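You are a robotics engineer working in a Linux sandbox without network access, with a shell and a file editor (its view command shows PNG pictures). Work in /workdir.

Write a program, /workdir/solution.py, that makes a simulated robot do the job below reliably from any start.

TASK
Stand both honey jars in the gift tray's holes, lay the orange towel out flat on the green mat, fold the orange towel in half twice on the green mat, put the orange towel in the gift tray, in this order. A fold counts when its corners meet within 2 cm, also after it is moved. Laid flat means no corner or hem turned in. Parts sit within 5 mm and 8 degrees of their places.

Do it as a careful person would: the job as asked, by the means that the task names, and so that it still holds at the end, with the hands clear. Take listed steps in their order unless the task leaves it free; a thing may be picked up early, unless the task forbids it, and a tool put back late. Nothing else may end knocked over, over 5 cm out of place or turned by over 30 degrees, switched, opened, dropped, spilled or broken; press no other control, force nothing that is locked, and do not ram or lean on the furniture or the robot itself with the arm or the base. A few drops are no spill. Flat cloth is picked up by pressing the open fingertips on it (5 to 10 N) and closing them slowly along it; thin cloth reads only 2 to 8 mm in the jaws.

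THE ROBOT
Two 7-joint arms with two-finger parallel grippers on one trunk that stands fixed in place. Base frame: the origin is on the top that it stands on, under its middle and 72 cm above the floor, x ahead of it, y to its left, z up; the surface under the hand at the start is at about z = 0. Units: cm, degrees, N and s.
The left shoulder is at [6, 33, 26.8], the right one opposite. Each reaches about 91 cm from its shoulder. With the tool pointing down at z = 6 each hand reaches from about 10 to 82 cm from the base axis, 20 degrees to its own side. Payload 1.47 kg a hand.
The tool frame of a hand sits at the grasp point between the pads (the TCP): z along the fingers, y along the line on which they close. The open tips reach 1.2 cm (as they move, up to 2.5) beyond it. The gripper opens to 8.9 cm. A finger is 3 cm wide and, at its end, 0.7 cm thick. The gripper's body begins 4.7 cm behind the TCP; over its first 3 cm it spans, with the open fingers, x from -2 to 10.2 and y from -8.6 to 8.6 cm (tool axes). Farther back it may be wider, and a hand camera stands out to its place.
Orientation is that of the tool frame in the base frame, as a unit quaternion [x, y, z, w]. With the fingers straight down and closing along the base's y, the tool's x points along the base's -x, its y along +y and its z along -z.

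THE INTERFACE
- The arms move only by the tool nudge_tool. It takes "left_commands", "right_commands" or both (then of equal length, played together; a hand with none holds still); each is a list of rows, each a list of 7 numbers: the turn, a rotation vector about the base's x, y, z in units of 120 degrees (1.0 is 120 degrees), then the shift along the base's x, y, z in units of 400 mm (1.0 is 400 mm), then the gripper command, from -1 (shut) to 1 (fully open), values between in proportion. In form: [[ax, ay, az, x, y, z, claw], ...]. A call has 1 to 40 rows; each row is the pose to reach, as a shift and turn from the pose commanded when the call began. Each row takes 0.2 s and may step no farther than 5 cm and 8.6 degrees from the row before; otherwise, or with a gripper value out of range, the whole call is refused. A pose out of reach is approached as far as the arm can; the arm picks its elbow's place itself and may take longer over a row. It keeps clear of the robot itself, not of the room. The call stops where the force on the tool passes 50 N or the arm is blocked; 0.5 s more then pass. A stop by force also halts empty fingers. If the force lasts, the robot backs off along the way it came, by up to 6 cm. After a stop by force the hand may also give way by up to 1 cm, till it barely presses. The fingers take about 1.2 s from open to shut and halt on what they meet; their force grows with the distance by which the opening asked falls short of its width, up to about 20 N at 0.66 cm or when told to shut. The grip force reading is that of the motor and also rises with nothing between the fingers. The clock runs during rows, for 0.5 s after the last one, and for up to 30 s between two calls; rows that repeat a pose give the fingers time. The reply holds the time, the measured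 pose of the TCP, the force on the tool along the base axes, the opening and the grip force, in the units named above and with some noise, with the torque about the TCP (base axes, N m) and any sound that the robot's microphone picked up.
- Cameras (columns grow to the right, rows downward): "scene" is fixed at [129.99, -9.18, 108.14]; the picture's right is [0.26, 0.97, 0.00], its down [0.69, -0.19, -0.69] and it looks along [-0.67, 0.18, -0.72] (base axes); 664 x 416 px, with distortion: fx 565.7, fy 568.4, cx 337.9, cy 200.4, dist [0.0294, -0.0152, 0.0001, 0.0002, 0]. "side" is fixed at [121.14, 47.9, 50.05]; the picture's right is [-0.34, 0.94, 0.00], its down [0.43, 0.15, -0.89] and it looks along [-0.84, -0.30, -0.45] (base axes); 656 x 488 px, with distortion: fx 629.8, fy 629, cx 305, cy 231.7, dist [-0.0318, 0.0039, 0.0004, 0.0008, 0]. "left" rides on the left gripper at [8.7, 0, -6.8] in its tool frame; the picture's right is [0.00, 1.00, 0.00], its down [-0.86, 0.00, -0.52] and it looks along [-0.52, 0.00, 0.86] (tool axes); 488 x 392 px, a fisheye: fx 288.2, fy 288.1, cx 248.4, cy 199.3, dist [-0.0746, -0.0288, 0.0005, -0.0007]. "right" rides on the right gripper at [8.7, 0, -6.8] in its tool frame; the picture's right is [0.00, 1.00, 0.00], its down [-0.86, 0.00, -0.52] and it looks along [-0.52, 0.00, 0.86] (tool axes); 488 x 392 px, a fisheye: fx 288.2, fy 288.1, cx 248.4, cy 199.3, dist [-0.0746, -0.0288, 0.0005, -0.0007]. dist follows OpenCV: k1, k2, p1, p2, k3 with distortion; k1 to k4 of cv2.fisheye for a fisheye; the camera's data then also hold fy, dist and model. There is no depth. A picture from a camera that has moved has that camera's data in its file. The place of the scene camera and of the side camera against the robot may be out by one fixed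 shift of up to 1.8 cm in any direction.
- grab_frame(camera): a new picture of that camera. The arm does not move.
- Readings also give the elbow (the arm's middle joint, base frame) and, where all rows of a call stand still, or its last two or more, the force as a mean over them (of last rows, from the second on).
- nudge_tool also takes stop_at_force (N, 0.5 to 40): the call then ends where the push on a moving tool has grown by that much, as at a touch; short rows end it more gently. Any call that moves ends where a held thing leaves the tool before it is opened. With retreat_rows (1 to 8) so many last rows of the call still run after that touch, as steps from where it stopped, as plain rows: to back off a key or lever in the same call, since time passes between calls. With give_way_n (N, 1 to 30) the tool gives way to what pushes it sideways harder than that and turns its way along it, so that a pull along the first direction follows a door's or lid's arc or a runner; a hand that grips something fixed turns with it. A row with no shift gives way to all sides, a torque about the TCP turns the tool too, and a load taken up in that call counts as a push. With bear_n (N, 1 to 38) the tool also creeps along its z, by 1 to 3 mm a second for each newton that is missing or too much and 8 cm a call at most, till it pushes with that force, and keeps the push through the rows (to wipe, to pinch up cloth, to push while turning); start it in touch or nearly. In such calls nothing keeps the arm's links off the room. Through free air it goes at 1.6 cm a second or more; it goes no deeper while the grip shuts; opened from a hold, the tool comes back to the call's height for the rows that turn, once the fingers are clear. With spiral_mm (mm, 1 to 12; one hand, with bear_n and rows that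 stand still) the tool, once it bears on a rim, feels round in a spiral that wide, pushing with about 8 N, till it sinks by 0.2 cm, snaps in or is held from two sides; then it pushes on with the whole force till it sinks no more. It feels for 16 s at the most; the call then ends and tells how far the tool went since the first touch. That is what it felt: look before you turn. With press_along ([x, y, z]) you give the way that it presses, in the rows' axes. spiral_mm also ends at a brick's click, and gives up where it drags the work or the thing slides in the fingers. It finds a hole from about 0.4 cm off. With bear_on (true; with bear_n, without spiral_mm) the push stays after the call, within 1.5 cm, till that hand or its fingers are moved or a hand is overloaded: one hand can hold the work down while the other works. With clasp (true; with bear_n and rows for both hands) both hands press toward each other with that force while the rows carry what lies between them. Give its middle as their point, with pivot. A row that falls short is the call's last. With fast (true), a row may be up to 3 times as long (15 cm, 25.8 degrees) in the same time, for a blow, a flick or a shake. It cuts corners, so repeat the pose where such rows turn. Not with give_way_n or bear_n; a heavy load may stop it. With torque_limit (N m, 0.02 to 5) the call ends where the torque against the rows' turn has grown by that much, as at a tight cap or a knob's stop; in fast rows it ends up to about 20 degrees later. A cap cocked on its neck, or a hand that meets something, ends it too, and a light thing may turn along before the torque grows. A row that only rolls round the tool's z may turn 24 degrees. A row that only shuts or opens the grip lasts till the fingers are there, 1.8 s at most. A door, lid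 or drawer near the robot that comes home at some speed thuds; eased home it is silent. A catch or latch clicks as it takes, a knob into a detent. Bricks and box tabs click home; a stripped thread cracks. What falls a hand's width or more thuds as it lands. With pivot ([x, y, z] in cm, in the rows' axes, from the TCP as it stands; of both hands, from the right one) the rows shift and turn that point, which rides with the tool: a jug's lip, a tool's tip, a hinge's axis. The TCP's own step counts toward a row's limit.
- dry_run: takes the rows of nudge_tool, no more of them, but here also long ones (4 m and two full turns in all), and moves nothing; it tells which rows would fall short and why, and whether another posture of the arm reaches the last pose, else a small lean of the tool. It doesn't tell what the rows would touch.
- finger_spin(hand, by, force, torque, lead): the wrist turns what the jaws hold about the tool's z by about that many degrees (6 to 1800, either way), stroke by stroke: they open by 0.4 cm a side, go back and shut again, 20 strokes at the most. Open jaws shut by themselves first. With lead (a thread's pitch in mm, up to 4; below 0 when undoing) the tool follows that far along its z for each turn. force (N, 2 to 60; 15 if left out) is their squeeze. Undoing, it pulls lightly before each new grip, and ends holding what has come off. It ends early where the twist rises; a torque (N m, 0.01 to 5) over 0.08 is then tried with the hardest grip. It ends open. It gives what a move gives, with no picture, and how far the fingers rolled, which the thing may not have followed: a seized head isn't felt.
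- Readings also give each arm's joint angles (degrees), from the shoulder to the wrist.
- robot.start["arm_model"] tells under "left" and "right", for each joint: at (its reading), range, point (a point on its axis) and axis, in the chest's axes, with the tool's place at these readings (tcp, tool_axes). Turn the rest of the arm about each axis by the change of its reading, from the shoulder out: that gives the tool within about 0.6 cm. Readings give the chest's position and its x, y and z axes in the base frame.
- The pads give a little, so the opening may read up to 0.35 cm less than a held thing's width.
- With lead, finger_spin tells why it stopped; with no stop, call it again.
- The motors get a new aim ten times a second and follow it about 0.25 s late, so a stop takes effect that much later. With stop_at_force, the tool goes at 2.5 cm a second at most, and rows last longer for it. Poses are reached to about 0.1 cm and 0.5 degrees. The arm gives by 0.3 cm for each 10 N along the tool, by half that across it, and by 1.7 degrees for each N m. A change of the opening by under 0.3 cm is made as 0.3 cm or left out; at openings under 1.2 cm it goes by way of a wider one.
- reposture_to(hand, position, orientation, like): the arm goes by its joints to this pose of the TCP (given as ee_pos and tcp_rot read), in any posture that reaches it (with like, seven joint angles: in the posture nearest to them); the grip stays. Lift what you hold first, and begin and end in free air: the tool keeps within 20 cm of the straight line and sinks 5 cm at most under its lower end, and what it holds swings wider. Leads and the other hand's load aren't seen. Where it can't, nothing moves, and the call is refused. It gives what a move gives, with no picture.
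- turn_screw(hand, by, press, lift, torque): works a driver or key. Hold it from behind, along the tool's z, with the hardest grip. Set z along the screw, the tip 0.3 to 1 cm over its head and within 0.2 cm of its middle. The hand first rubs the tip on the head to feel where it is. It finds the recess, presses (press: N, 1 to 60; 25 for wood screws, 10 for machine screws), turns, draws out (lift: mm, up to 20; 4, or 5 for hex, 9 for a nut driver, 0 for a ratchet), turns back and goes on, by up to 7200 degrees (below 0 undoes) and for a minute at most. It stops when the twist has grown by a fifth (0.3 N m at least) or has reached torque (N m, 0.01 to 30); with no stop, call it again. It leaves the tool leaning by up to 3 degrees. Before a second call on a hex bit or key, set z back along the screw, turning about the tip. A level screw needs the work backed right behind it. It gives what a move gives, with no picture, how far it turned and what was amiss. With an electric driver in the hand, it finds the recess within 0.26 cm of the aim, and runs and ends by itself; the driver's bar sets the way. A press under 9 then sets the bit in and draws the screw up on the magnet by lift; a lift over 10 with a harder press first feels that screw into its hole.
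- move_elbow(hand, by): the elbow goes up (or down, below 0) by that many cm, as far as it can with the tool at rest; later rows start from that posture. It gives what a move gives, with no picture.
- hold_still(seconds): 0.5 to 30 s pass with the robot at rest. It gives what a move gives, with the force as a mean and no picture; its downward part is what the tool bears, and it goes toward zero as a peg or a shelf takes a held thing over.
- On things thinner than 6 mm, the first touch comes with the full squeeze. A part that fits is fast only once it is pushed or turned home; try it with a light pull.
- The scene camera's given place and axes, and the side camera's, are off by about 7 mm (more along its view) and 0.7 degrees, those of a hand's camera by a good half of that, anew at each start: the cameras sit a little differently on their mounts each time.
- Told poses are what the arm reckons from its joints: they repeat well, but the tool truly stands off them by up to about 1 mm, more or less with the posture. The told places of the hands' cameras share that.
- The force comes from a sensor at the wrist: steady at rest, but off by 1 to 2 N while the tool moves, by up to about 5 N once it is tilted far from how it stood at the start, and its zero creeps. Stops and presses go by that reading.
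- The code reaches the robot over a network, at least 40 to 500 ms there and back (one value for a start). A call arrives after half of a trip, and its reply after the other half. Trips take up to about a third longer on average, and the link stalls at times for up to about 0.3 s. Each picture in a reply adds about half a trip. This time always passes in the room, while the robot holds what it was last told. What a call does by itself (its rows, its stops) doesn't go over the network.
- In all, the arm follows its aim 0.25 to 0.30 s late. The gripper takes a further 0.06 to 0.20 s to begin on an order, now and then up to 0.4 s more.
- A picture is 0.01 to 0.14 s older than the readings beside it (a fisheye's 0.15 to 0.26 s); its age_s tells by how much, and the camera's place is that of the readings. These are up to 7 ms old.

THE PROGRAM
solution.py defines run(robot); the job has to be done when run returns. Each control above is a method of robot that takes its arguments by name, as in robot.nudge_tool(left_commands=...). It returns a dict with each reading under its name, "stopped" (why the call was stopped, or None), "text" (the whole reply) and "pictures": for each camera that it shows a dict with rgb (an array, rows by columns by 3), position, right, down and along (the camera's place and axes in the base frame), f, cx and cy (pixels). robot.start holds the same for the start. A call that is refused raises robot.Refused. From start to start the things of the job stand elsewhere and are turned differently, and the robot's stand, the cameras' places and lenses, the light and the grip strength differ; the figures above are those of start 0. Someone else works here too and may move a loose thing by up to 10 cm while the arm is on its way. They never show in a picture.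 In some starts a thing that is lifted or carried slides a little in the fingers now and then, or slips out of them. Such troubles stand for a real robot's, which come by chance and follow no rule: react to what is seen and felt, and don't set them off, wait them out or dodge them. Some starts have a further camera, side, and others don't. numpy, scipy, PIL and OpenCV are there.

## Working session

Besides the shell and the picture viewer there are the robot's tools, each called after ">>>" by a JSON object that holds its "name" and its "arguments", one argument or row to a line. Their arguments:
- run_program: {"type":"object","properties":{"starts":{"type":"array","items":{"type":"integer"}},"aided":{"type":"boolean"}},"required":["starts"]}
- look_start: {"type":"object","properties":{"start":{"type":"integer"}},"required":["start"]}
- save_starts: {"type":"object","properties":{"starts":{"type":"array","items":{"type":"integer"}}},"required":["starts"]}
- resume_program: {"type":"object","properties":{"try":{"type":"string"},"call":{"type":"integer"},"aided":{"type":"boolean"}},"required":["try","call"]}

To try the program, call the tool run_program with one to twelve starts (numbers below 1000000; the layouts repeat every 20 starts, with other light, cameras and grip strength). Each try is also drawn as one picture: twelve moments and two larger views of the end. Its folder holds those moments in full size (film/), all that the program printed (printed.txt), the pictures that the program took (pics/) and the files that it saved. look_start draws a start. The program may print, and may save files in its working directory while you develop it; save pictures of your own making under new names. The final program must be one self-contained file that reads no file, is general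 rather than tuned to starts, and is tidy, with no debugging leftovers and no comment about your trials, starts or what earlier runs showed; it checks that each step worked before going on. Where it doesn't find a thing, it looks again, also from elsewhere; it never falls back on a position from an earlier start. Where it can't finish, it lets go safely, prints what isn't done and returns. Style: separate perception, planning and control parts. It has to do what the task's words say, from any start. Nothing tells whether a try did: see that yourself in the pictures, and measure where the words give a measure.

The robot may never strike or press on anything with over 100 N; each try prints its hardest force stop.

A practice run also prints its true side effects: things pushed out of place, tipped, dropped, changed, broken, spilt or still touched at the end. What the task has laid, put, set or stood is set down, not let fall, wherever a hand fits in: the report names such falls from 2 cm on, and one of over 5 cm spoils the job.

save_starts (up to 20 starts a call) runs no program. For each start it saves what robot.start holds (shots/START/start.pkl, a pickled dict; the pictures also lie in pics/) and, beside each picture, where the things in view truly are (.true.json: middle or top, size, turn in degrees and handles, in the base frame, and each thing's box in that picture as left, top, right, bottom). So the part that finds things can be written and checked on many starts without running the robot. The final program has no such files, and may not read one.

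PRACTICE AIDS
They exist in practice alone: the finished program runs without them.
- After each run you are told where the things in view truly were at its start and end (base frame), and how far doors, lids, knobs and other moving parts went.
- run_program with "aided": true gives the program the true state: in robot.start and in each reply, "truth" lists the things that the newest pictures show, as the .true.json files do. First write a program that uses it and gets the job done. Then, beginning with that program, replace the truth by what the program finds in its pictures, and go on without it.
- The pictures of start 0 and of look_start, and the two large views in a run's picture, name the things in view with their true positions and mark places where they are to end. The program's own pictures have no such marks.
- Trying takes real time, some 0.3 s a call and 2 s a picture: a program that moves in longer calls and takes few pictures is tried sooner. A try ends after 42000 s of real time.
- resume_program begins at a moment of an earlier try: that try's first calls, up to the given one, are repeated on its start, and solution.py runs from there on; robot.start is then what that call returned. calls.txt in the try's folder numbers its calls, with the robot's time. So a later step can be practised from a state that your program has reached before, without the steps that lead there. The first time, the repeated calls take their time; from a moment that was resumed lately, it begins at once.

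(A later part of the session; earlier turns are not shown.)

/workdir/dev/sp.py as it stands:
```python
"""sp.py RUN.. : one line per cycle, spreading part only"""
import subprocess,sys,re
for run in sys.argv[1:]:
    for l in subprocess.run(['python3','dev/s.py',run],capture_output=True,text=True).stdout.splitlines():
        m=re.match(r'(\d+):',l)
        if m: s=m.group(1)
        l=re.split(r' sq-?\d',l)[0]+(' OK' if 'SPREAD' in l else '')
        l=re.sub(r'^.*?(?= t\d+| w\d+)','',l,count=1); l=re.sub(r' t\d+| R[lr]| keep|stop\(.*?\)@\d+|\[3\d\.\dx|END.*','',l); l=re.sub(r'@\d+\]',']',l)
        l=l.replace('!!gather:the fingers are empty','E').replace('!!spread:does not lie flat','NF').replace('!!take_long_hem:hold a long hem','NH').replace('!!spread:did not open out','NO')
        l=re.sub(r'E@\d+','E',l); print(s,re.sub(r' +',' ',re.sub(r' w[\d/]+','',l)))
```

>>> {"name": "run_program", "arguments": {
  "starts": [241,242,244,246,247,248,249,250,252,253,256,257],
  "aided": true
}}

```text
start 241: the program ran to its end; ended at 680 s after 229 calls; force stops 0; side effects: none; picture: runs/144_start241/film.png
truly, at the start (base frame, cm): little honey jar middle [32.7, 19.0, 3.8], turned 65.0 degrees; little honey jar middle [39.1, 28.3, 3.8], turned 114.0 degrees; orange towel middle [44.5, -22.0, 2.1], its own corners [[33.7, -31.2, 0.6], [35.2, -22.8, 0.1], [56.4, -16.7, 0.7], [40.2, -26.2, 5.6]], 20% lying open; green mat top [35.0, 10.5, 0.0], turned 90.0 degrees; gift tray top [42.5, 48.0, 0.5], turned 90.0 degrees; gift tray middle [39.0, 48.0, 1.8], turned 90.0 degrees
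truly, at the end (base frame, cm): little honey jar middle [24.9, 41.0, 4.3], turned 116.0 degrees; little honey jar middle [24.9, 55.0, 4.3], turned 157.0 degrees; orange towel middle [42.2, 48.9, 1.0], its own corners [[32.1, 41.6, 0.6], [31.6, 42.1, 1.4], [32.0, 41.2, 1.0], [32.1, 41.3, 0.9]], 25% lying open; green mat top [35.0, 10.5, 0.0], turned 90.0 degrees; gift tray top [42.5, 48.0, 0.5], turned 90.0 degrees; gift tray middle [39.0, 48.0, 1.8], turned 90.0 degrees

start 242: the program ran to its end; ended at 1565 s after 497 calls; force stops 0; side effects: none; picture: runs/144_start242/film.png
truly, at the start (base frame, cm): little honey jar middle [45.1, 14.2, 3.8], turned 58.0 degrees; little honey jar middle [41.0, 26.5, 3.8], turned 93.0 degrees; orange towel middle [49.5, -27.0, 2.1], its own corners [[38.7, -36.2, 0.6], [40.2, -27.8, 0.1], [61.4, -21.7, 0.7], [45.2, -31.2, 5.6]], 20% lying open; green mat top [40.0, 5.5, 0.0], turned 90.0 degrees; gift tray top [47.5, 43.0, 0.5], turned 90.0 degrees; gift tray middle [44.0, 43.0, 1.8], turned 90.0 degrees
truly, at the end (base frame, cm): little honey jar middle [29.8, 35.8, 4.3], turned 104.0 degrees; little honey jar middle [30.0, 49.8, 4.3], turned 94.0 degrees; orange towel middle [40.7, 3.7, 0.2], its own corners [[57.4, -16.4, 0.4], [30.5, -13.9, 0.2], [24.3, 24.4, 0.1], [55.1, 26.0, 0.1]], 98% lying open; green mat top [40.0, 5.5, 0.0], turned 90.0 degrees; gift tray top [47.5, 43.0, 0.5], turned 90.0 degrees; gift tray middle [44.0, 43.0, 1.8], turned 90.0 degrees
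Starting the towel anew, because the towel does not come up evenly
Starting the towel anew, because the hands do not get opposite corners
Starting the towel anew, because the towel does not lie flat
Starting the towel anew, because fell short
Starting the towel anew, because fell short
Starting the towel anew, because the towel does not lie flat
Not done, because dev limit: lay the towel flat, fold it twice and put it in the tray

start 244: the program ran to its end; ended at 877 s after 354 calls; force stops 0; side effects: none; picture: runs/144_start244/film.png
truly, at the start (base frame, cm): little honey jar middle [43.5, 16.2, 3.8], turned 70.0 degrees; little honey jar middle [38.8, 24.8, 3.8], turned 79.0 degrees; orange towel middle [49.5, -27.0, 2.1], its own corners [[38.7, -36.2, 0.6], [40.2, -27.8, 0.1], [61.4, -21.7, 0.7], [45.2, -31.2, 5.6]], 20% lying open; green mat top [40.0, 5.5, 0.0], turned 90.0 degrees; gift tray top [47.5, 43.0, 0.5], turned 90.0 degrees; gift tray middle [44.0, 43.0, 1.8], turned 90.0 degrees
truly, at the end (base frame, cm): little honey jar middle [29.9, 36.2, 4.3], turned -19.0 degrees; little honey jar middle [29.9, 50.0, 4.3], turned 128.0 degrees; orange towel middle [47.4, 43.4, 0.8], its own corners [[38.1, 35.1, 0.6], [37.7, 35.1, 1.5], [37.9, 34.4, 1.3], [38.0, 34.5, 0.8]], 26% lying open; green mat top [40.0, 5.5, 0.0], turned 90.0 degrees; gift tray top [47.5, 43.1, 0.5], turned 90.0 degrees; gift tray middle [44.0, 43.1, 1.8], turned 90.0 degrees

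start 246: the program ran to its end; ended at 767 s after 277 calls; force stops 0; side effects: none; picture: runs/144_start246/film.png
truly, at the start (base frame, cm): little honey jar middle [44.8, 14.9, 3.8], turned 98.0 degrees; little honey jar middle [43.4, 23.6, 3.8], turned 61.0 degrees; orange towel middle [49.5, -27.0, 2.1], its own corners [[38.7, -36.2, 0.6], [40.3, -27.8, 0.1], [61.4, -21.7, 0.7], [45.3, -31.1, 5.6]], 20% lying open; green mat top [40.0, 5.5, 0.0], turned 90.0 degrees; gift tray top [47.4, 43.0, 0.5], turned 90.0 degrees; gift tray middle [44.0, 43.0, 1.8], turned 90.0 degrees
truly, at the end (base frame, cm): little honey jar middle [29.7, 50.1, 4.3], turned 171.0 degrees; little honey jar middle [29.8, 36.2, 4.3], turned 83.0 degrees; orange towel middle [47.8, 43.8, 0.9], its own corners [[37.8, 36.0, 0.6], [38.2, 36.2, 1.2], [38.2, 35.7, 0.9], [37.8, 35.6, 0.8]], 26% lying open; green mat top [40.0, 5.5, 0.0], turned 90.0 degrees; gift tray top [47.5, 43.0, 0.5], turned 90.0 degrees; gift tray middle [44.0, 43.0, 1.8], turned 90.0 degrees
Starting the towel anew, because the towel did not open out

start 247: the program ran to its end; ended at 669 s after 225 calls; force stops 0; side effects: none; picture: runs/144_start247/film.png
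truly, at the start (base frame, cm): little honey jar middle [20.7, 20.6, 3.8], turned 114.0 degrees; little honey jar middle [23.7, 31.7, 3.8], turned 69.0 degrees; orange towel middle [29.5, -17.0, 2.1], its own corners [[18.7, -26.2, 0.6], [20.3, -17.8, 0.1], [41.4, -11.7, 0.7], [25.2, -21.2, 5.6]], 20% lying open; green mat top [20.0, 15.5, 0.0], turned 90.0 degrees; gift tray top [27.5, 53.0, 0.5], turned 90.0 degrees; gift tray middle [24.0, 53.0, 1.8], turned 90.0 degrees
truly, at the end (base frame, cm): little honey jar middle [9.8, 60.1, 4.3], turned -125.0 degrees; little honey jar middle [9.8, 46.0, 4.3], turned 132.0 degrees; orange towel middle [27.3, 54.3, 0.9], its own corners [[16.7, 47.7, 0.6], [16.8, 47.4, 1.6], [16.7, 46.9, 1.3], [16.5, 47.2, 0.8]], 26% lying open; green mat top [20.0, 15.5, 0.0], turned 90.0 degrees; gift tray top [27.5, 53.0, 0.5], turned 90.0 degrees; gift tray middle [24.0, 53.0, 1.8], turned 90.0 degrees

start 248: the program ran to its end; ended at 1753 s after 628 calls; force stops 0; side effects: none; picture: runs/144_start248/film.png
truly, at the start (base frame, cm): little honey jar middle [33.8, 18.6, 3.8], turned 128.0 degrees; little honey jar middle [35.5, 29.6, 3.8], turned 92.0 degrees; orange towel middle [44.5, -22.0, 2.1], its own corners [[33.7, -31.2, 0.6], [35.2, -22.8, 0.1], [56.4, -16.7, 0.7], [40.2, -26.2, 5.6]], 20% lying open; green mat top [35.0, 10.5, 0.0], turned 90.0 degrees; gift tray top [42.5, 48.0, 0.5], turned 90.0 degrees; gift tray middle [39.0, 48.0, 1.8], turned 90.0 degrees
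truly, at the end (base frame, cm): little honey jar middle [24.8, 41.1, 4.3], turned 177.0 degrees; little honey jar middle [25.0, 55.0, 4.3], turned -167.0 degrees; orange towel middle [44.3, 3.3, 0.6], its own corners [[54.3, -9.9, 0.4], [55.2, 14.6, 0.9], [54.4, 15.8, 0.1], [54.2, -9.7, 0.3]], 42% lying open; green mat top [35.0, 10.5, 0.0], turned 90.0 degrees; gift tray top [42.5, 48.0, 0.5], turned 90.0 degrees; gift tray middle [39.0, 48.0, 1.8], turned 90.0 degrees
Starting the towel anew, because the corners of the folds do not meet
Starting the towel anew, because the fingers are empty
Starting the towel anew, because the corners of the folds do not meet
Starting the towel anew, because the towel does not come up evenly
Not done, because dev limit: lay the towel flat, fold it twice and put it in the tray

start 249: the program ran to its end; ended at 726 s after 243 calls; force stops 0; side effects: none; picture: runs/144_start249/film.png
truly, at the start (base frame, cm): little honey jar middle [31.9, 21.9, 3.8], turned 71.0 degrees; little honey jar middle [35.3, 31.6, 3.8], turned 54.0 degrees; orange towel middle [39.5, -17.0, 2.1], its own corners [[28.7, -26.2, 0.6], [30.3, -17.8, 0.1], [51.4, -11.7, 0.7], [35.2, -21.2, 5.6]], 20% lying open; green mat top [30.0, 15.5, 0.0], turned 90.0 degrees; gift tray top [37.5, 53.0, 0.5], turned 90.0 degrees; gift tray middle [34.0, 53.0, 1.8], turned 90.0 degrees
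truly, at the end (base frame, cm): little honey jar middle [19.8, 60.2, 4.3], turned 158.0 degrees; little honey jar middle [19.7, 46.0, 4.3], turned 71.0 degrees; orange towel middle [38.0, 53.7, 0.9], its own corners [[28.4, 45.7, 0.6], [28.0, 46.0, 1.5], [28.2, 45.2, 1.7], [28.2, 45.4, 0.8]], 26% lying open; green mat top [30.0, 15.5, 0.0], turned 90.0 degrees; gift tray top [37.5, 53.0, 0.5], turned 90.0 degrees; gift tray middle [34.0, 53.0, 1.8], turned 90.0 degrees

start 250: the program ran to its end; ended at 718 s after 278 calls; force stops 0; side effects: none; picture: runs/144_start250/film.png
truly, at the start (base frame, cm): little honey jar middle [35.6, 19.3, 3.8], turned 72.0 degrees; little honey jar middle [34.8, 32.1, 3.8], turned 77.0 degrees; orange towel middle [44.5, -22.0, 2.1], its own corners [[33.7, -31.2, 0.6], [35.2, -22.8, 0.1], [56.4, -16.7, 0.7], [40.2, -26.2, 5.6]], 20% lying open; green mat top [35.0, 10.5, 0.0], turned 90.0 degrees; gift tray top [42.5, 48.0, 0.5], turned 90.0 degrees; gift tray middle [39.0, 48.0, 1.8], turned 90.0 degrees
truly, at the end (base frame, cm): little honey jar middle [24.9, 40.9, 4.3], turned 120.0 degrees; little honey jar middle [25.0, 54.9, 4.3], turned 160.0 degrees; orange towel middle [42.7, 48.0, 1.4], its own corners [[33.8, 40.0, 0.6], [33.5, 40.2, 1.2], [33.6, 39.5, 1.0], [33.9, 39.7, 0.8]], 23% lying open; green mat top [35.0, 10.5, 0.0], turned 90.0 degrees; gift tray top [42.5, 48.0, 0.5], turned 90.0 degrees; gift tray middle [39.0, 48.0, 1.8], turned 90.0 degrees

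start 252: the program ran to its end; ended at 662 s after 258 calls; force stops 0; side effects: none; picture: runs/144_start252/film.png
truly, at the start (base frame, cm): little honey jar middle [43.3, 15.0, 3.8], turned 74.0 degrees; little honey jar middle [38.2, 25.1, 3.8], turned 78.0 degrees; orange towel middle [49.5, -27.0, 2.1], its own corners [[38.7, -36.2, 0.6], [40.2, -27.8, 0.1], [61.4, -21.7, 0.7], [45.2, -31.2, 5.6]], 20% lying open; green mat top [40.0, 5.5, 0.0], turned 90.0 degrees; gift tray top [47.5, 43.0, 0.5], turned 90.0 degrees; gift tray middle [44.0, 43.0, 1.8], turned 90.0 degrees
truly, at the end (base frame, cm): little honey jar middle [29.9, 36.0, 4.3], turned 106.0 degrees; little honey jar middle [29.8, 49.9, 4.3], turned 134.0 degrees; orange towel middle [47.9, 43.5, 0.9], its own corners [[38.3, 35.2, 0.6], [38.0, 35.6, 1.6], [38.4, 34.9, 1.3], [38.2, 35.0, 0.8]], 26% lying open; green mat top [40.0, 5.5, 0.0], turned 90.0 degrees; gift tray top [47.5, 43.0, 0.5], turned 90.0 degrees; gift tray middle [44.0, 43.0, 1.8], turned 90.0 degrees

start 253: the program ran to its end; ended at 1726 s after 628 calls; force stops 0; side effects: none; picture: runs/144_start253/film.png
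truly, at the start (base frame, cm): little honey jar middle [33.6, 19.1, 3.8], turned 96.0 degrees; little honey jar middle [36.3, 29.7, 3.8], turned 122.0 degrees; orange towel middle [44.5, -22.0, 2.1], its own corners [[33.7, -31.2, 0.6], [35.2, -22.8, 0.1], [56.4, -16.7, 0.7], [40.2, -26.2, 5.6]], 20% lying open; green mat top [35.0, 10.5, 0.0], turned 90.0 degrees; gift tray top [42.5, 48.0, 0.5], turned 90.0 degrees; gift tray middle [39.0, 48.0, 1.8], turned 90.0 degrees
truly, at the end (base frame, cm): little honey jar middle [24.8, 40.9, 4.3], turned 146.0 degrees; little honey jar middle [24.9, 55.1, 4.3], turned 147.0 degrees; orange towel middle [38.6, 10.8, 0.1], its own corners [[54.0, 32.4, 0.1], [23.2, 30.9, 0.3], [23.0, -10.0, 0.1], [54.0, -11.0, 0.6]], 98% lying open; green mat top [35.0, 10.5, 0.0], turned 90.0 degrees; gift tray top [42.5, 48.0, 0.5], turned 90.0 degrees; gift tray middle [39.0, 48.0, 1.8], turned 90.0 degrees
Starting the towel anew, because the towel does not come up evenly
Starting the towel anew, because the corners of the folds do not meet
Starting the towel anew, because the hands do not hold a long hem
Starting the towel anew, because the fingers are empty
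Starting the towel anew, because the fingers are empty
Starting the towel anew, because the towel does not lie flat
Not done, because dev limit: lay the towel flat, fold it twice and put it in the tray

start 256: the program ran to its end; ended at 590 s after 215 calls; force stops 0; side effects: none; picture: runs/144_start256/film.png
truly, at the start (base frame, cm): little honey jar middle [20.8, 20.2, 3.8], turned 124.0 degrees; little honey jar middle [23.8, 37.1, 3.8], turned 96.0 degrees; orange towel middle [29.5, -17.0, 2.1], its own corners [[18.7, -26.2, 0.6], [20.3, -17.8, 0.1], [41.4, -11.7, 0.7], [25.2, -21.2, 5.6]], 20% lying open; green mat top [20.0, 15.5, 0.0], turned 90.0 degrees; gift tray top [27.5, 53.0, 0.5], turned 90.0 degrees; gift tray middle [24.0, 53.0, 1.8], turned 90.0 degrees
truly, at the end (base frame, cm): little honey jar middle [9.8, 60.0, 4.3], turned -114.0 degrees; little honey jar middle [9.8, 46.2, 4.3], turned 156.0 degrees; orange towel middle [27.1, 54.0, 1.1], its own corners [[17.2, 46.4, 1.1], [17.8, 46.9, 0.6], [17.9, 45.7, 0.8], [17.8, 46.0, 0.9]], 24% lying open; green mat top [20.0, 15.5, 0.0], turned 90.0 degrees; gift tray top [27.5, 53.0, 0.5], turned 90.0 degrees; gift tray middle [24.0, 53.0, 1.8], turned 90.0 degrees

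start 257: the program ran to its end; ended at 1532 s after 510 calls; force stops 0; side effects: none; picture: runs/144_start257/film.png
truly, at the start (base frame, cm): little honey jar middle [18.4, 22.1, 3.8], turned 60.0 degrees; little honey jar middle [24.8, 31.5, 3.8], turned 77.0 degrees; orange towel middle [29.5, -17.0, 2.1], its own corners [[18.7, -26.2, 0.6], [20.3, -17.8, 0.1], [41.4, -11.7, 0.7], [25.3, -21.1, 5.6]], 20% lying open; green mat top [20.0, 15.5, 0.0], turned 90.0 degrees; gift tray top [27.4, 53.0, 0.5], turned 90.0 degrees; gift tray middle [24.0, 53.0, 1.8], turned 90.0 degrees
truly, at the end (base frame, cm): little honey jar middle [9.8, 60.0, 4.3], turned -177.0 degrees; little honey jar middle [9.8, 46.1, 4.3], turned 155.0 degrees; orange towel middle [24.1, 6.8, 1.4], its own corners [[32.8, 11.0, 1.5], [32.9, 7.9, 0.1], [15.7, 13.4, 1.9], [31.9, 7.3, 2.0]], 19% lying open; green mat top [20.0, 15.5, 0.0], turned 90.0 degrees; gift tray top [27.5, 53.0, 0.5], turned 90.0 degrees; gift tray middle [24.0, 53.0, 1.8], turned 90.0 degrees
Starting the towel anew, because the towel did not open out
Starting the towel anew, because the hands do not hold a long hem
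Starting the towel anew, because the towel does not lie flat
Starting the towel anew, because the towel does not come up evenly
Starting the towel anew, because the towel did not open out
Starting the towel anew, because the towel is not where it should be
Not done, because dev limit: lay the towel flat, fold it twice and put it in the tray
```

```bash
cd /workdir; python3 dev/fd.py 144; python3 dev/sp.py 144 | cut -c1-200
```

```text
241  370 F1 0.8 >0.7 o0.05 o-0.10 w0.43/0.49 F2 2.6 pr1.4 h0.8(1.4) [1.6] pr1.4 [1.5] | clamp tray1.1 [1.0] DONE 1.1
242  468 F1 1.2 >0.7 o-0.10 o-0.25 w0.36/1.21 !! middle the towel does not come up evenly
244  557 F1 0.8 >0.7 o0.21 o0.08 w0.36/0.43 F2 2.6 pr1.4 h0.6(1.5) [1.6] pr1.4 [1.5] pr1.4 [1.5] | clamp tray1.6 [1.4] pr1.0 [1.0] DONE 1.0
246  467 F1 0.8 >0.5 o-0.00 o-0.07 w0.36/0.48 F2 2.0 pr1.1 h0.7(1.1) [1.4] pr1.0 [1.3] | clamp tray0.8 [1.1] DONE 0.8
247  384 F1 0.8 >0.6 o-0.08 o-0.10 w0.43/0.50 F2 1.0 pr0.9 h1.1(1.0) [0.9] | clamp tray1.1 [0.7] DONE 1.1
248  343 F1 0.6 >0.6 o0.05 o0.05 w0.43/0.68 F2 1.3 pr2.6 h0.6(2.7) [2.7] pr1.9 [2.1] pr1.9 [2.1] pr1.9 [2.1] pr1.9 [2.0] !! ice the corners of the folds do not meet
248 1091 F1 0.4 >0.4 o0.04 o0.00 w0.47/0.56 F2 1.3 pr1.2 h0.8(1.3) [1.3] | clamp tray1.2 [4.5] pr1.0 [7.1] !! ack the corners of the folds do not meet
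248 1632 F1 1.4 >1.1 o0.08 o0.02 w0.47/1.24 !! middle the towel does not come up evenly
249  431 F1 0.5 >0.5 o-0.04 o0.07 w0.47/0.44 F2 2.4 pr1.1 h1.1(1.2) [1.2] | clamp tray1.2 [1.0] DONE 1.2
250  411 F1 0.9 >0.7 o-0.10 o-0.07 w0.40/0.52 F2 1.6 pr1.1 h0.7(1.2) [1.5] pr1.0 [1.3] | clamp tray1.0 [1.5] pr0.8 [1.3] DONE 0.8
252  404 F1 0.7 >0.8 o-0.04 o0.01 w0.39/0.56 F2 1.4 pr1.2 h1.1(1.2) [1.1] | clamp tray1.1 [1.0] DONE 1.1
253  324 F1 1.1 >1.0 o-0.05 o-0.21 w0.39/1.17 !! middle the towel does not come up evenly
253  778 F1 1.8 >0.8 o0.05 o-0.06 w0.36/0.39 F2 2.3 pr2.1 h0.8(2.1) [2.2] pr2.1 [2.2] pr1.9 [2.0] pr2.1 [2.1] pr2.0 [1.9] !! ice the corners of the folds do not meet
256  303 F1 1.0 >0.8 o0.08 o0.13 w0.44/0.51 F2 1.5 pr1.6 h1.3(1.6) h0.7(1.4) [1.2] | clamp tray1.2 [0.9] DONE 1.2
257  980 F1 2.6 >1.8 o-0.01 o-0.14 w0.48/0.29 !! middle the towel does not come up evenly
241  tr S47 S40 42.7 f0.4 o0.91] 43.1 f0.5 o0.98] iron 43.2 f0.3 o0.97] 43.6 f0.4 o1.00] OK
242  E tr S47 S36 42.3 f0.5 o0.86] 43.0 f0.4 o0.99] 43.4 f0.4 o0.99] OK
242  tr tr tr tr !!take_long_hem:not get opposite corners@848 
242  S44 S38 39.4 f1.2 o0.79] 40.5 f2.3 o0.93] iron iron 41.1 f1.8 o0.92] iron unb 40.7 f1.2 o0.93] unb unb 40.7 f1.4 o0.94] NF@1130 
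242  !!take_long_hem:fell short@1174 
242  !!take_long_hem:fell short@1181 
242  tr S41 E S37 42.8 f2.4 o0.84] 43.2 f2.5 o0.98] iron iron 43.3 f2.5 o0.97] iron 43.4 f2.4 o0.97] iron 43.4 f2.3 o0.98] NF@1556 
244  E tr S47 S36 42.5 f1.3 o0.87] 42.9 f0.5 o0.98] iron iron 43.1 f0.5 o0.98] 43.5 f0.4 o1.00] OK
246  tr S47 S33 33.8 f1.1 o0.71] NO@262 
246  tr S45 S35 [21.3x41.4 f1.1 o0.66] 42.9 f0.5 o0.97] 43.5 f0.5 o0.98] OK
247  tr S47 S40 43.0 f0.3 o0.91] 43.0 f0.6 o0.98] iron 43.0 f0.5 o0.98] 43.4 f0.5 o0.99] 43.3 f0.4 o0.99] OK
248  tr S47 S40 42.6 f1.7 o0.91] 43.3 f0.5 o1.00] iron 43.3 f0.4 o0.99] 43.5 f0.4 o0.99] OK
248  tr tr E E tr !!take_long_hem:the fingers are empty@900 
248  S45 S33 42.9 f1.2 o0.81] 43.2 f0.6 o0.99] iron iron 43.3 f0.4 o0.99] 43.6 f0.3 o0.99] OK
248  tr S47 S38 43.2 f0.5 o0.89] 43.5 f0.8 o0.99] iron 43.4 f0.5 o0.99] 43.6 f0.4 o0.99] OK
249  E E tr S47 S37 42.4 f0.4 o0.84] 43.0 f0.6 o0.98] iron 43.1 f0.7 o0.98] 43.5 f0.5 o1.00] OK
250  tr S47 S36 41.9 f2.8 o0.80] 42.9 f2.2 o0.99] iron 43.0 f0.7 o0.97] unb 43.2 f0.7 o0.98] 43.3 f0.6 o0.99] OK
252  tr S47 S40 42.7 f0.4 o0.90] 43.1 f0.5 o1.00] iron iron 43.2 f0.3 o1.00] 43.5 f0.3 o1.00] OK
253  tr S47 S40 42.7 f0.7 o0.91] 43.1 f0.7 o0.98] iron 43.2 f0.5 o0.98] 43.6 f0.5 o1.00] OK
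253  tr tr S47 E S35 42.7 f0.9 o0.89] 43.2 f1.1 o0.98] iron iron 43.4 f0.8 o0.99] unb 43.5 f0.9 o1.00] unb 43.4 f0.8 o1.00] OK
253  tr S47 S24 NH@1230 
253  S46 !!stretch:the fingers are empty@1321 
253  tr S41 S37 !!spread:the fingers are empty@1448 
253  tr S42 S36 40.8 f1.1 o0.79] 43.0 f1.5 o0.97] iron iron 43.2 f1.4 o0.97] unb unb 43.3 f1.3 o0.98] unb 43.2 f1.3 o0.98] NF@1719 
256  tr S47 S35 43.0 f0.5 o0.89] 43.2 f0.3 o0.99] OK
257  tr S47 S38 43.0 f0.5 o0.69] NO@287 
257  tr S42 S30 NH@446 
257  S47 S35 [21.8x43.0 f0.2 o0.85] 43.4 f0.8 o0.98] iron iron 43.1 f0.9 o0.98] unb iron 43.3 f0.9 o0.99] unb 43.3 f0.9 o0.99] NF@692 
257  S47 E S35 [21.9x43.0 f0.5 o0.81] 43.3 f1.4 o0.98] iron 43.4 f0.8 o0.98] iron 43.4 f0.8 o0.98] 43.6 f0.7 o0.99] OK
257  tr tr S47 S36 43.0 f0.3 o0.69] NO@1354 
257  tr S40 S36 !!spread:where it should be@1500 
```

```bash
cd /workdir; cat dev/f3.py; grep -h -B3 -A3 " exact " runs/144_start242/log.txt runs/144_start253/log.txt | cut -c1-260 | head -30
```

```text
exec(open('/workdir/dev/lib.py').read())
import re
ROWS=[]
for run in sys.argv[1:]:
  for f in sorted(glob.glob(f'/workdir/runs/{run}_start*/log.txt')):
    L=open(f).read().splitlines(); DD=list(map(json.loads,open(f.replace('log.txt','data.jsonl'))))
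    for i,l in enumerate(L):
        if ' unbend_corners R' in l:
            C=np.array(eval(re.search(r'C(\[\[.*?\]\])',l).group(1))); m=re.search(r' m(\[.*?\])',l); m=np.array(eval(m.group(1))) if m else None
            t=float(l.split()[0])
            r=[d for d in DD if d['tag']=='rect' and abs(d['t']-t)<.3][-1]; D=r['R']
            G=[d for d in DD if d['tag']=='gather' and 0<d['t']-t<30]
            if not G: continue
            S=Rectangle(np.array(D[:2]),D[2],np.array(D[3:5]),D[5])
            loc=S.local(C[:,:2])
            hm=[loc[list(p),1].mean() for p in sorted([(0,1),(2,3)],key=lambda p:C[list(p),2].sum())]
            sides=[]; 
            for k in L[i+1:]:
                w=k.split()
                if w[1]=='sides': sides.append([float(x) for x in re.findall(r'-?\d+\.?\d*',k.split('sides')[1])])
                if w[1]=='lift_middle': break
            if len(sides)<2: continue
            tips=[S.local(np.array(G[0]['tips'][h][:2])) for h in HANDS]
            ROWS.append(dict(s=f.split('start')[1][:3],run=run,t=t,ok=w[2][0]=='T',c=S.local(m)[1] if m is not None else np.nan,bot=hm[0],top=hm[1],tl=tips[0][1],tr=tips[1][1],dl=sides[0][1]-sides[0][0],dr=sides[1][1]-sides[1][0],pic=r['pic'],R=D,w=re.findall(r' w(-?[\d.]+)',k)))
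            print(run,ROWS[-1]['s'],'%5d'%t,w[2][0],'/'.join(ROWS[-1]['w']),'centre %5.2f hem bot %5.2f top %5.2f'%(ROWS[-1]['c'],*hm),'tips y %5.2f %5.2f'%(tips[0][1],tips[1][1]),'in %.1f %.1f'%(tips[0][0]+S.size[0]/2,S.size[0]/2-tips[1][0]),'hemx %5.2f %5.2f'%tuple(loc[list(p),0].mean()-S.size[0]/2 for p in sorted([(0,1),(2,3)],key=lambda p:C[list(p),2].sum())),'x%.0f'%D[0],'diff',*['%5.1f'%(s[1]-s[0]) for s in sides])
pickle.dump(ROWS,open('/tmp/f3.pkl','wb'))
 566.3    rectangle R([44.  -0.1] -1.0 [21.4 31.6] 0.3)
 575.1     offset -0.10 tips 34.88 0.09 0.96
 575.1     offset -0.25 tips 53.23 -0.24 1.04
 577.9     exact 0.15 0.26 aim 0.10 0.25 C[[54.2,-15.9,0.9],[54.9,15.8,0.8],[54.8,16.0,0.1],[54.2,-15.3,0.6]] o0.51 top0.9 d[31.7,0.7,31.3,0.7,31.9,31.1] m[44.3,0.1]
 588.7     gather  l[34.9,0.2,4.2] w0.36 r[53.2,-0.0,4.1] w1.21 C[[54.5,-13.8,1.2],[55.1,12.8,0.7],[54.6,14.2,0.1],[54.5,-13.3,0.8]] o0.44 top3.4 d[26.6,1.6,27.5,0.6,28.0,26.1] m[44.4,-0.1]
 596.6     let_go  l[35.1,0.0,9.1] w3.96 r[53.5,0.2,9.1] w4.00 C[[54.6,-13.5,1.2],[55.6,12.4,0.6],[54.8,14.4,0.1],[54.4,-13.5,0.8]] o0.44 top3.3 d[25.9,2.2,27.9,0.4,27.9,25.9] m[44.7,0.1]
 596.6    !! lift_middle the towel does not come up evenly l[35.1,0.0,9.1] w3.96 r[53.5,0.2,9.1] w4.00 C[[54.6,-13.5,1.2],[55.6,12.4,0.6],[54.8,14.4,0.1],[54.4,-13.5,0.8]] o0.44 top3.3 d[25.9,2.2,27.9,0.4,27.9,25.9] m[44.7,0.1]
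--
 393.0    rectangle R([43.7  3.2] -0.2 [21.4 31.9] 0.3)
 400.4     offset -0.05 tips 34.55 3.20 0.91
 400.4     offset -0.21 tips 52.79 3.15 1.00
 401.7     exact 0.05 0.15 aim 0.05 0.21 C[[54.1,-13.0,1.1],[54.4,18.8,0.7],[54.4,19.1,0.7],[54.6,-12.4,0.3]] o0.50 top1.1 d[31.8,0.3,31.5,1.1,32.1,31.2] m[44.0,3.2]
 416.1     gather  l[34.6,3.4,4.1] w0.39 r[52.8,3.3,4.0] w1.17 C[[54.4,-10.6,1.2],[54.8,16.3,0.3],[54.4,17.4,1.0],[54.9,-10.2,0.4]] o0.45 top3.3 d[26.9,1.4,27.6,1.0,28.0,26.5] m[44.1,3.2]
 423.3     let_go  l[34.9,3.1,10.0] w4.00 r[53.2,3.6,10.0] w3.95 C[[54.1,-9.9,1.1],[54.7,15.4,0.5],[54.3,16.2,0.8],[54.5,-9.4,0.3]] o0.40 top3.9 d[25.3,0.9,25.6,1.0,26.1,24.8] m[44.1,3.2]
 423.3    !! lift_middle the towel does not come up evenly l[34.9,3.1,10.0] w4.00 r[53.2,3.6,10.0] w3.95 C[[54.1,-9.9,1.1],[54.7,15.4,0.5],[54.3,16.2,0.8],[54.5,-9.4,0.3]] o0.40 top3.9 d[25.3,0.9,25.6,1.0,26.1,24.8] m[44.1,3.2]
--
 854.9    rectangle R([43.9  3.1] -0.8 [21.5 31.6] 0.2)
 862.4     offset 0.05 tips 34.81 3.22 0.97
 862.4     offset -0.06 tips 53.12 2.92 1.00
 863.7     exact -0.07 0.11 aim -0.05 0.06 C[[54.8,18.9,0.1],[54.6,-12.8,0.1],[54.4,-13.0,0.5],[54.2,18.6,0.6]] o0.51 top1.0 d[31.7,0.5,31.6,0.8,31.9,31.4] m[44.2,3.0]
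 877.1     gather  l[34.6,3.2,4.1] w0.36 r[53.2,2.9,4.1] w0.39 C[[55.2,16.5,0.1],[55.0,-10.9,0.1],[55.1,-10.3,0.6],[55.0,15.4,0.7]] o0.44 top3.6 d[27.4,0.8,25.7,1.3,26.8,26.3] m[44.6,2.8]
 878.5    lift_middle  l[35.0,2.9,7.6] w0.36 r[53.4,3.1,7.8] w0.39 C[[55.6,15.1,0.1],[55.4,-9.3,0.1],[55.5,-8.8,0.6],[55.4,13.8,0.7]] o0.39 top7.0 d[24.4,0.7,22.6,1.4,23.9,23.1] m[45.0,2.8]
 898.6    reposture left [  4 -40 -30 138 -20  79 -16]
```

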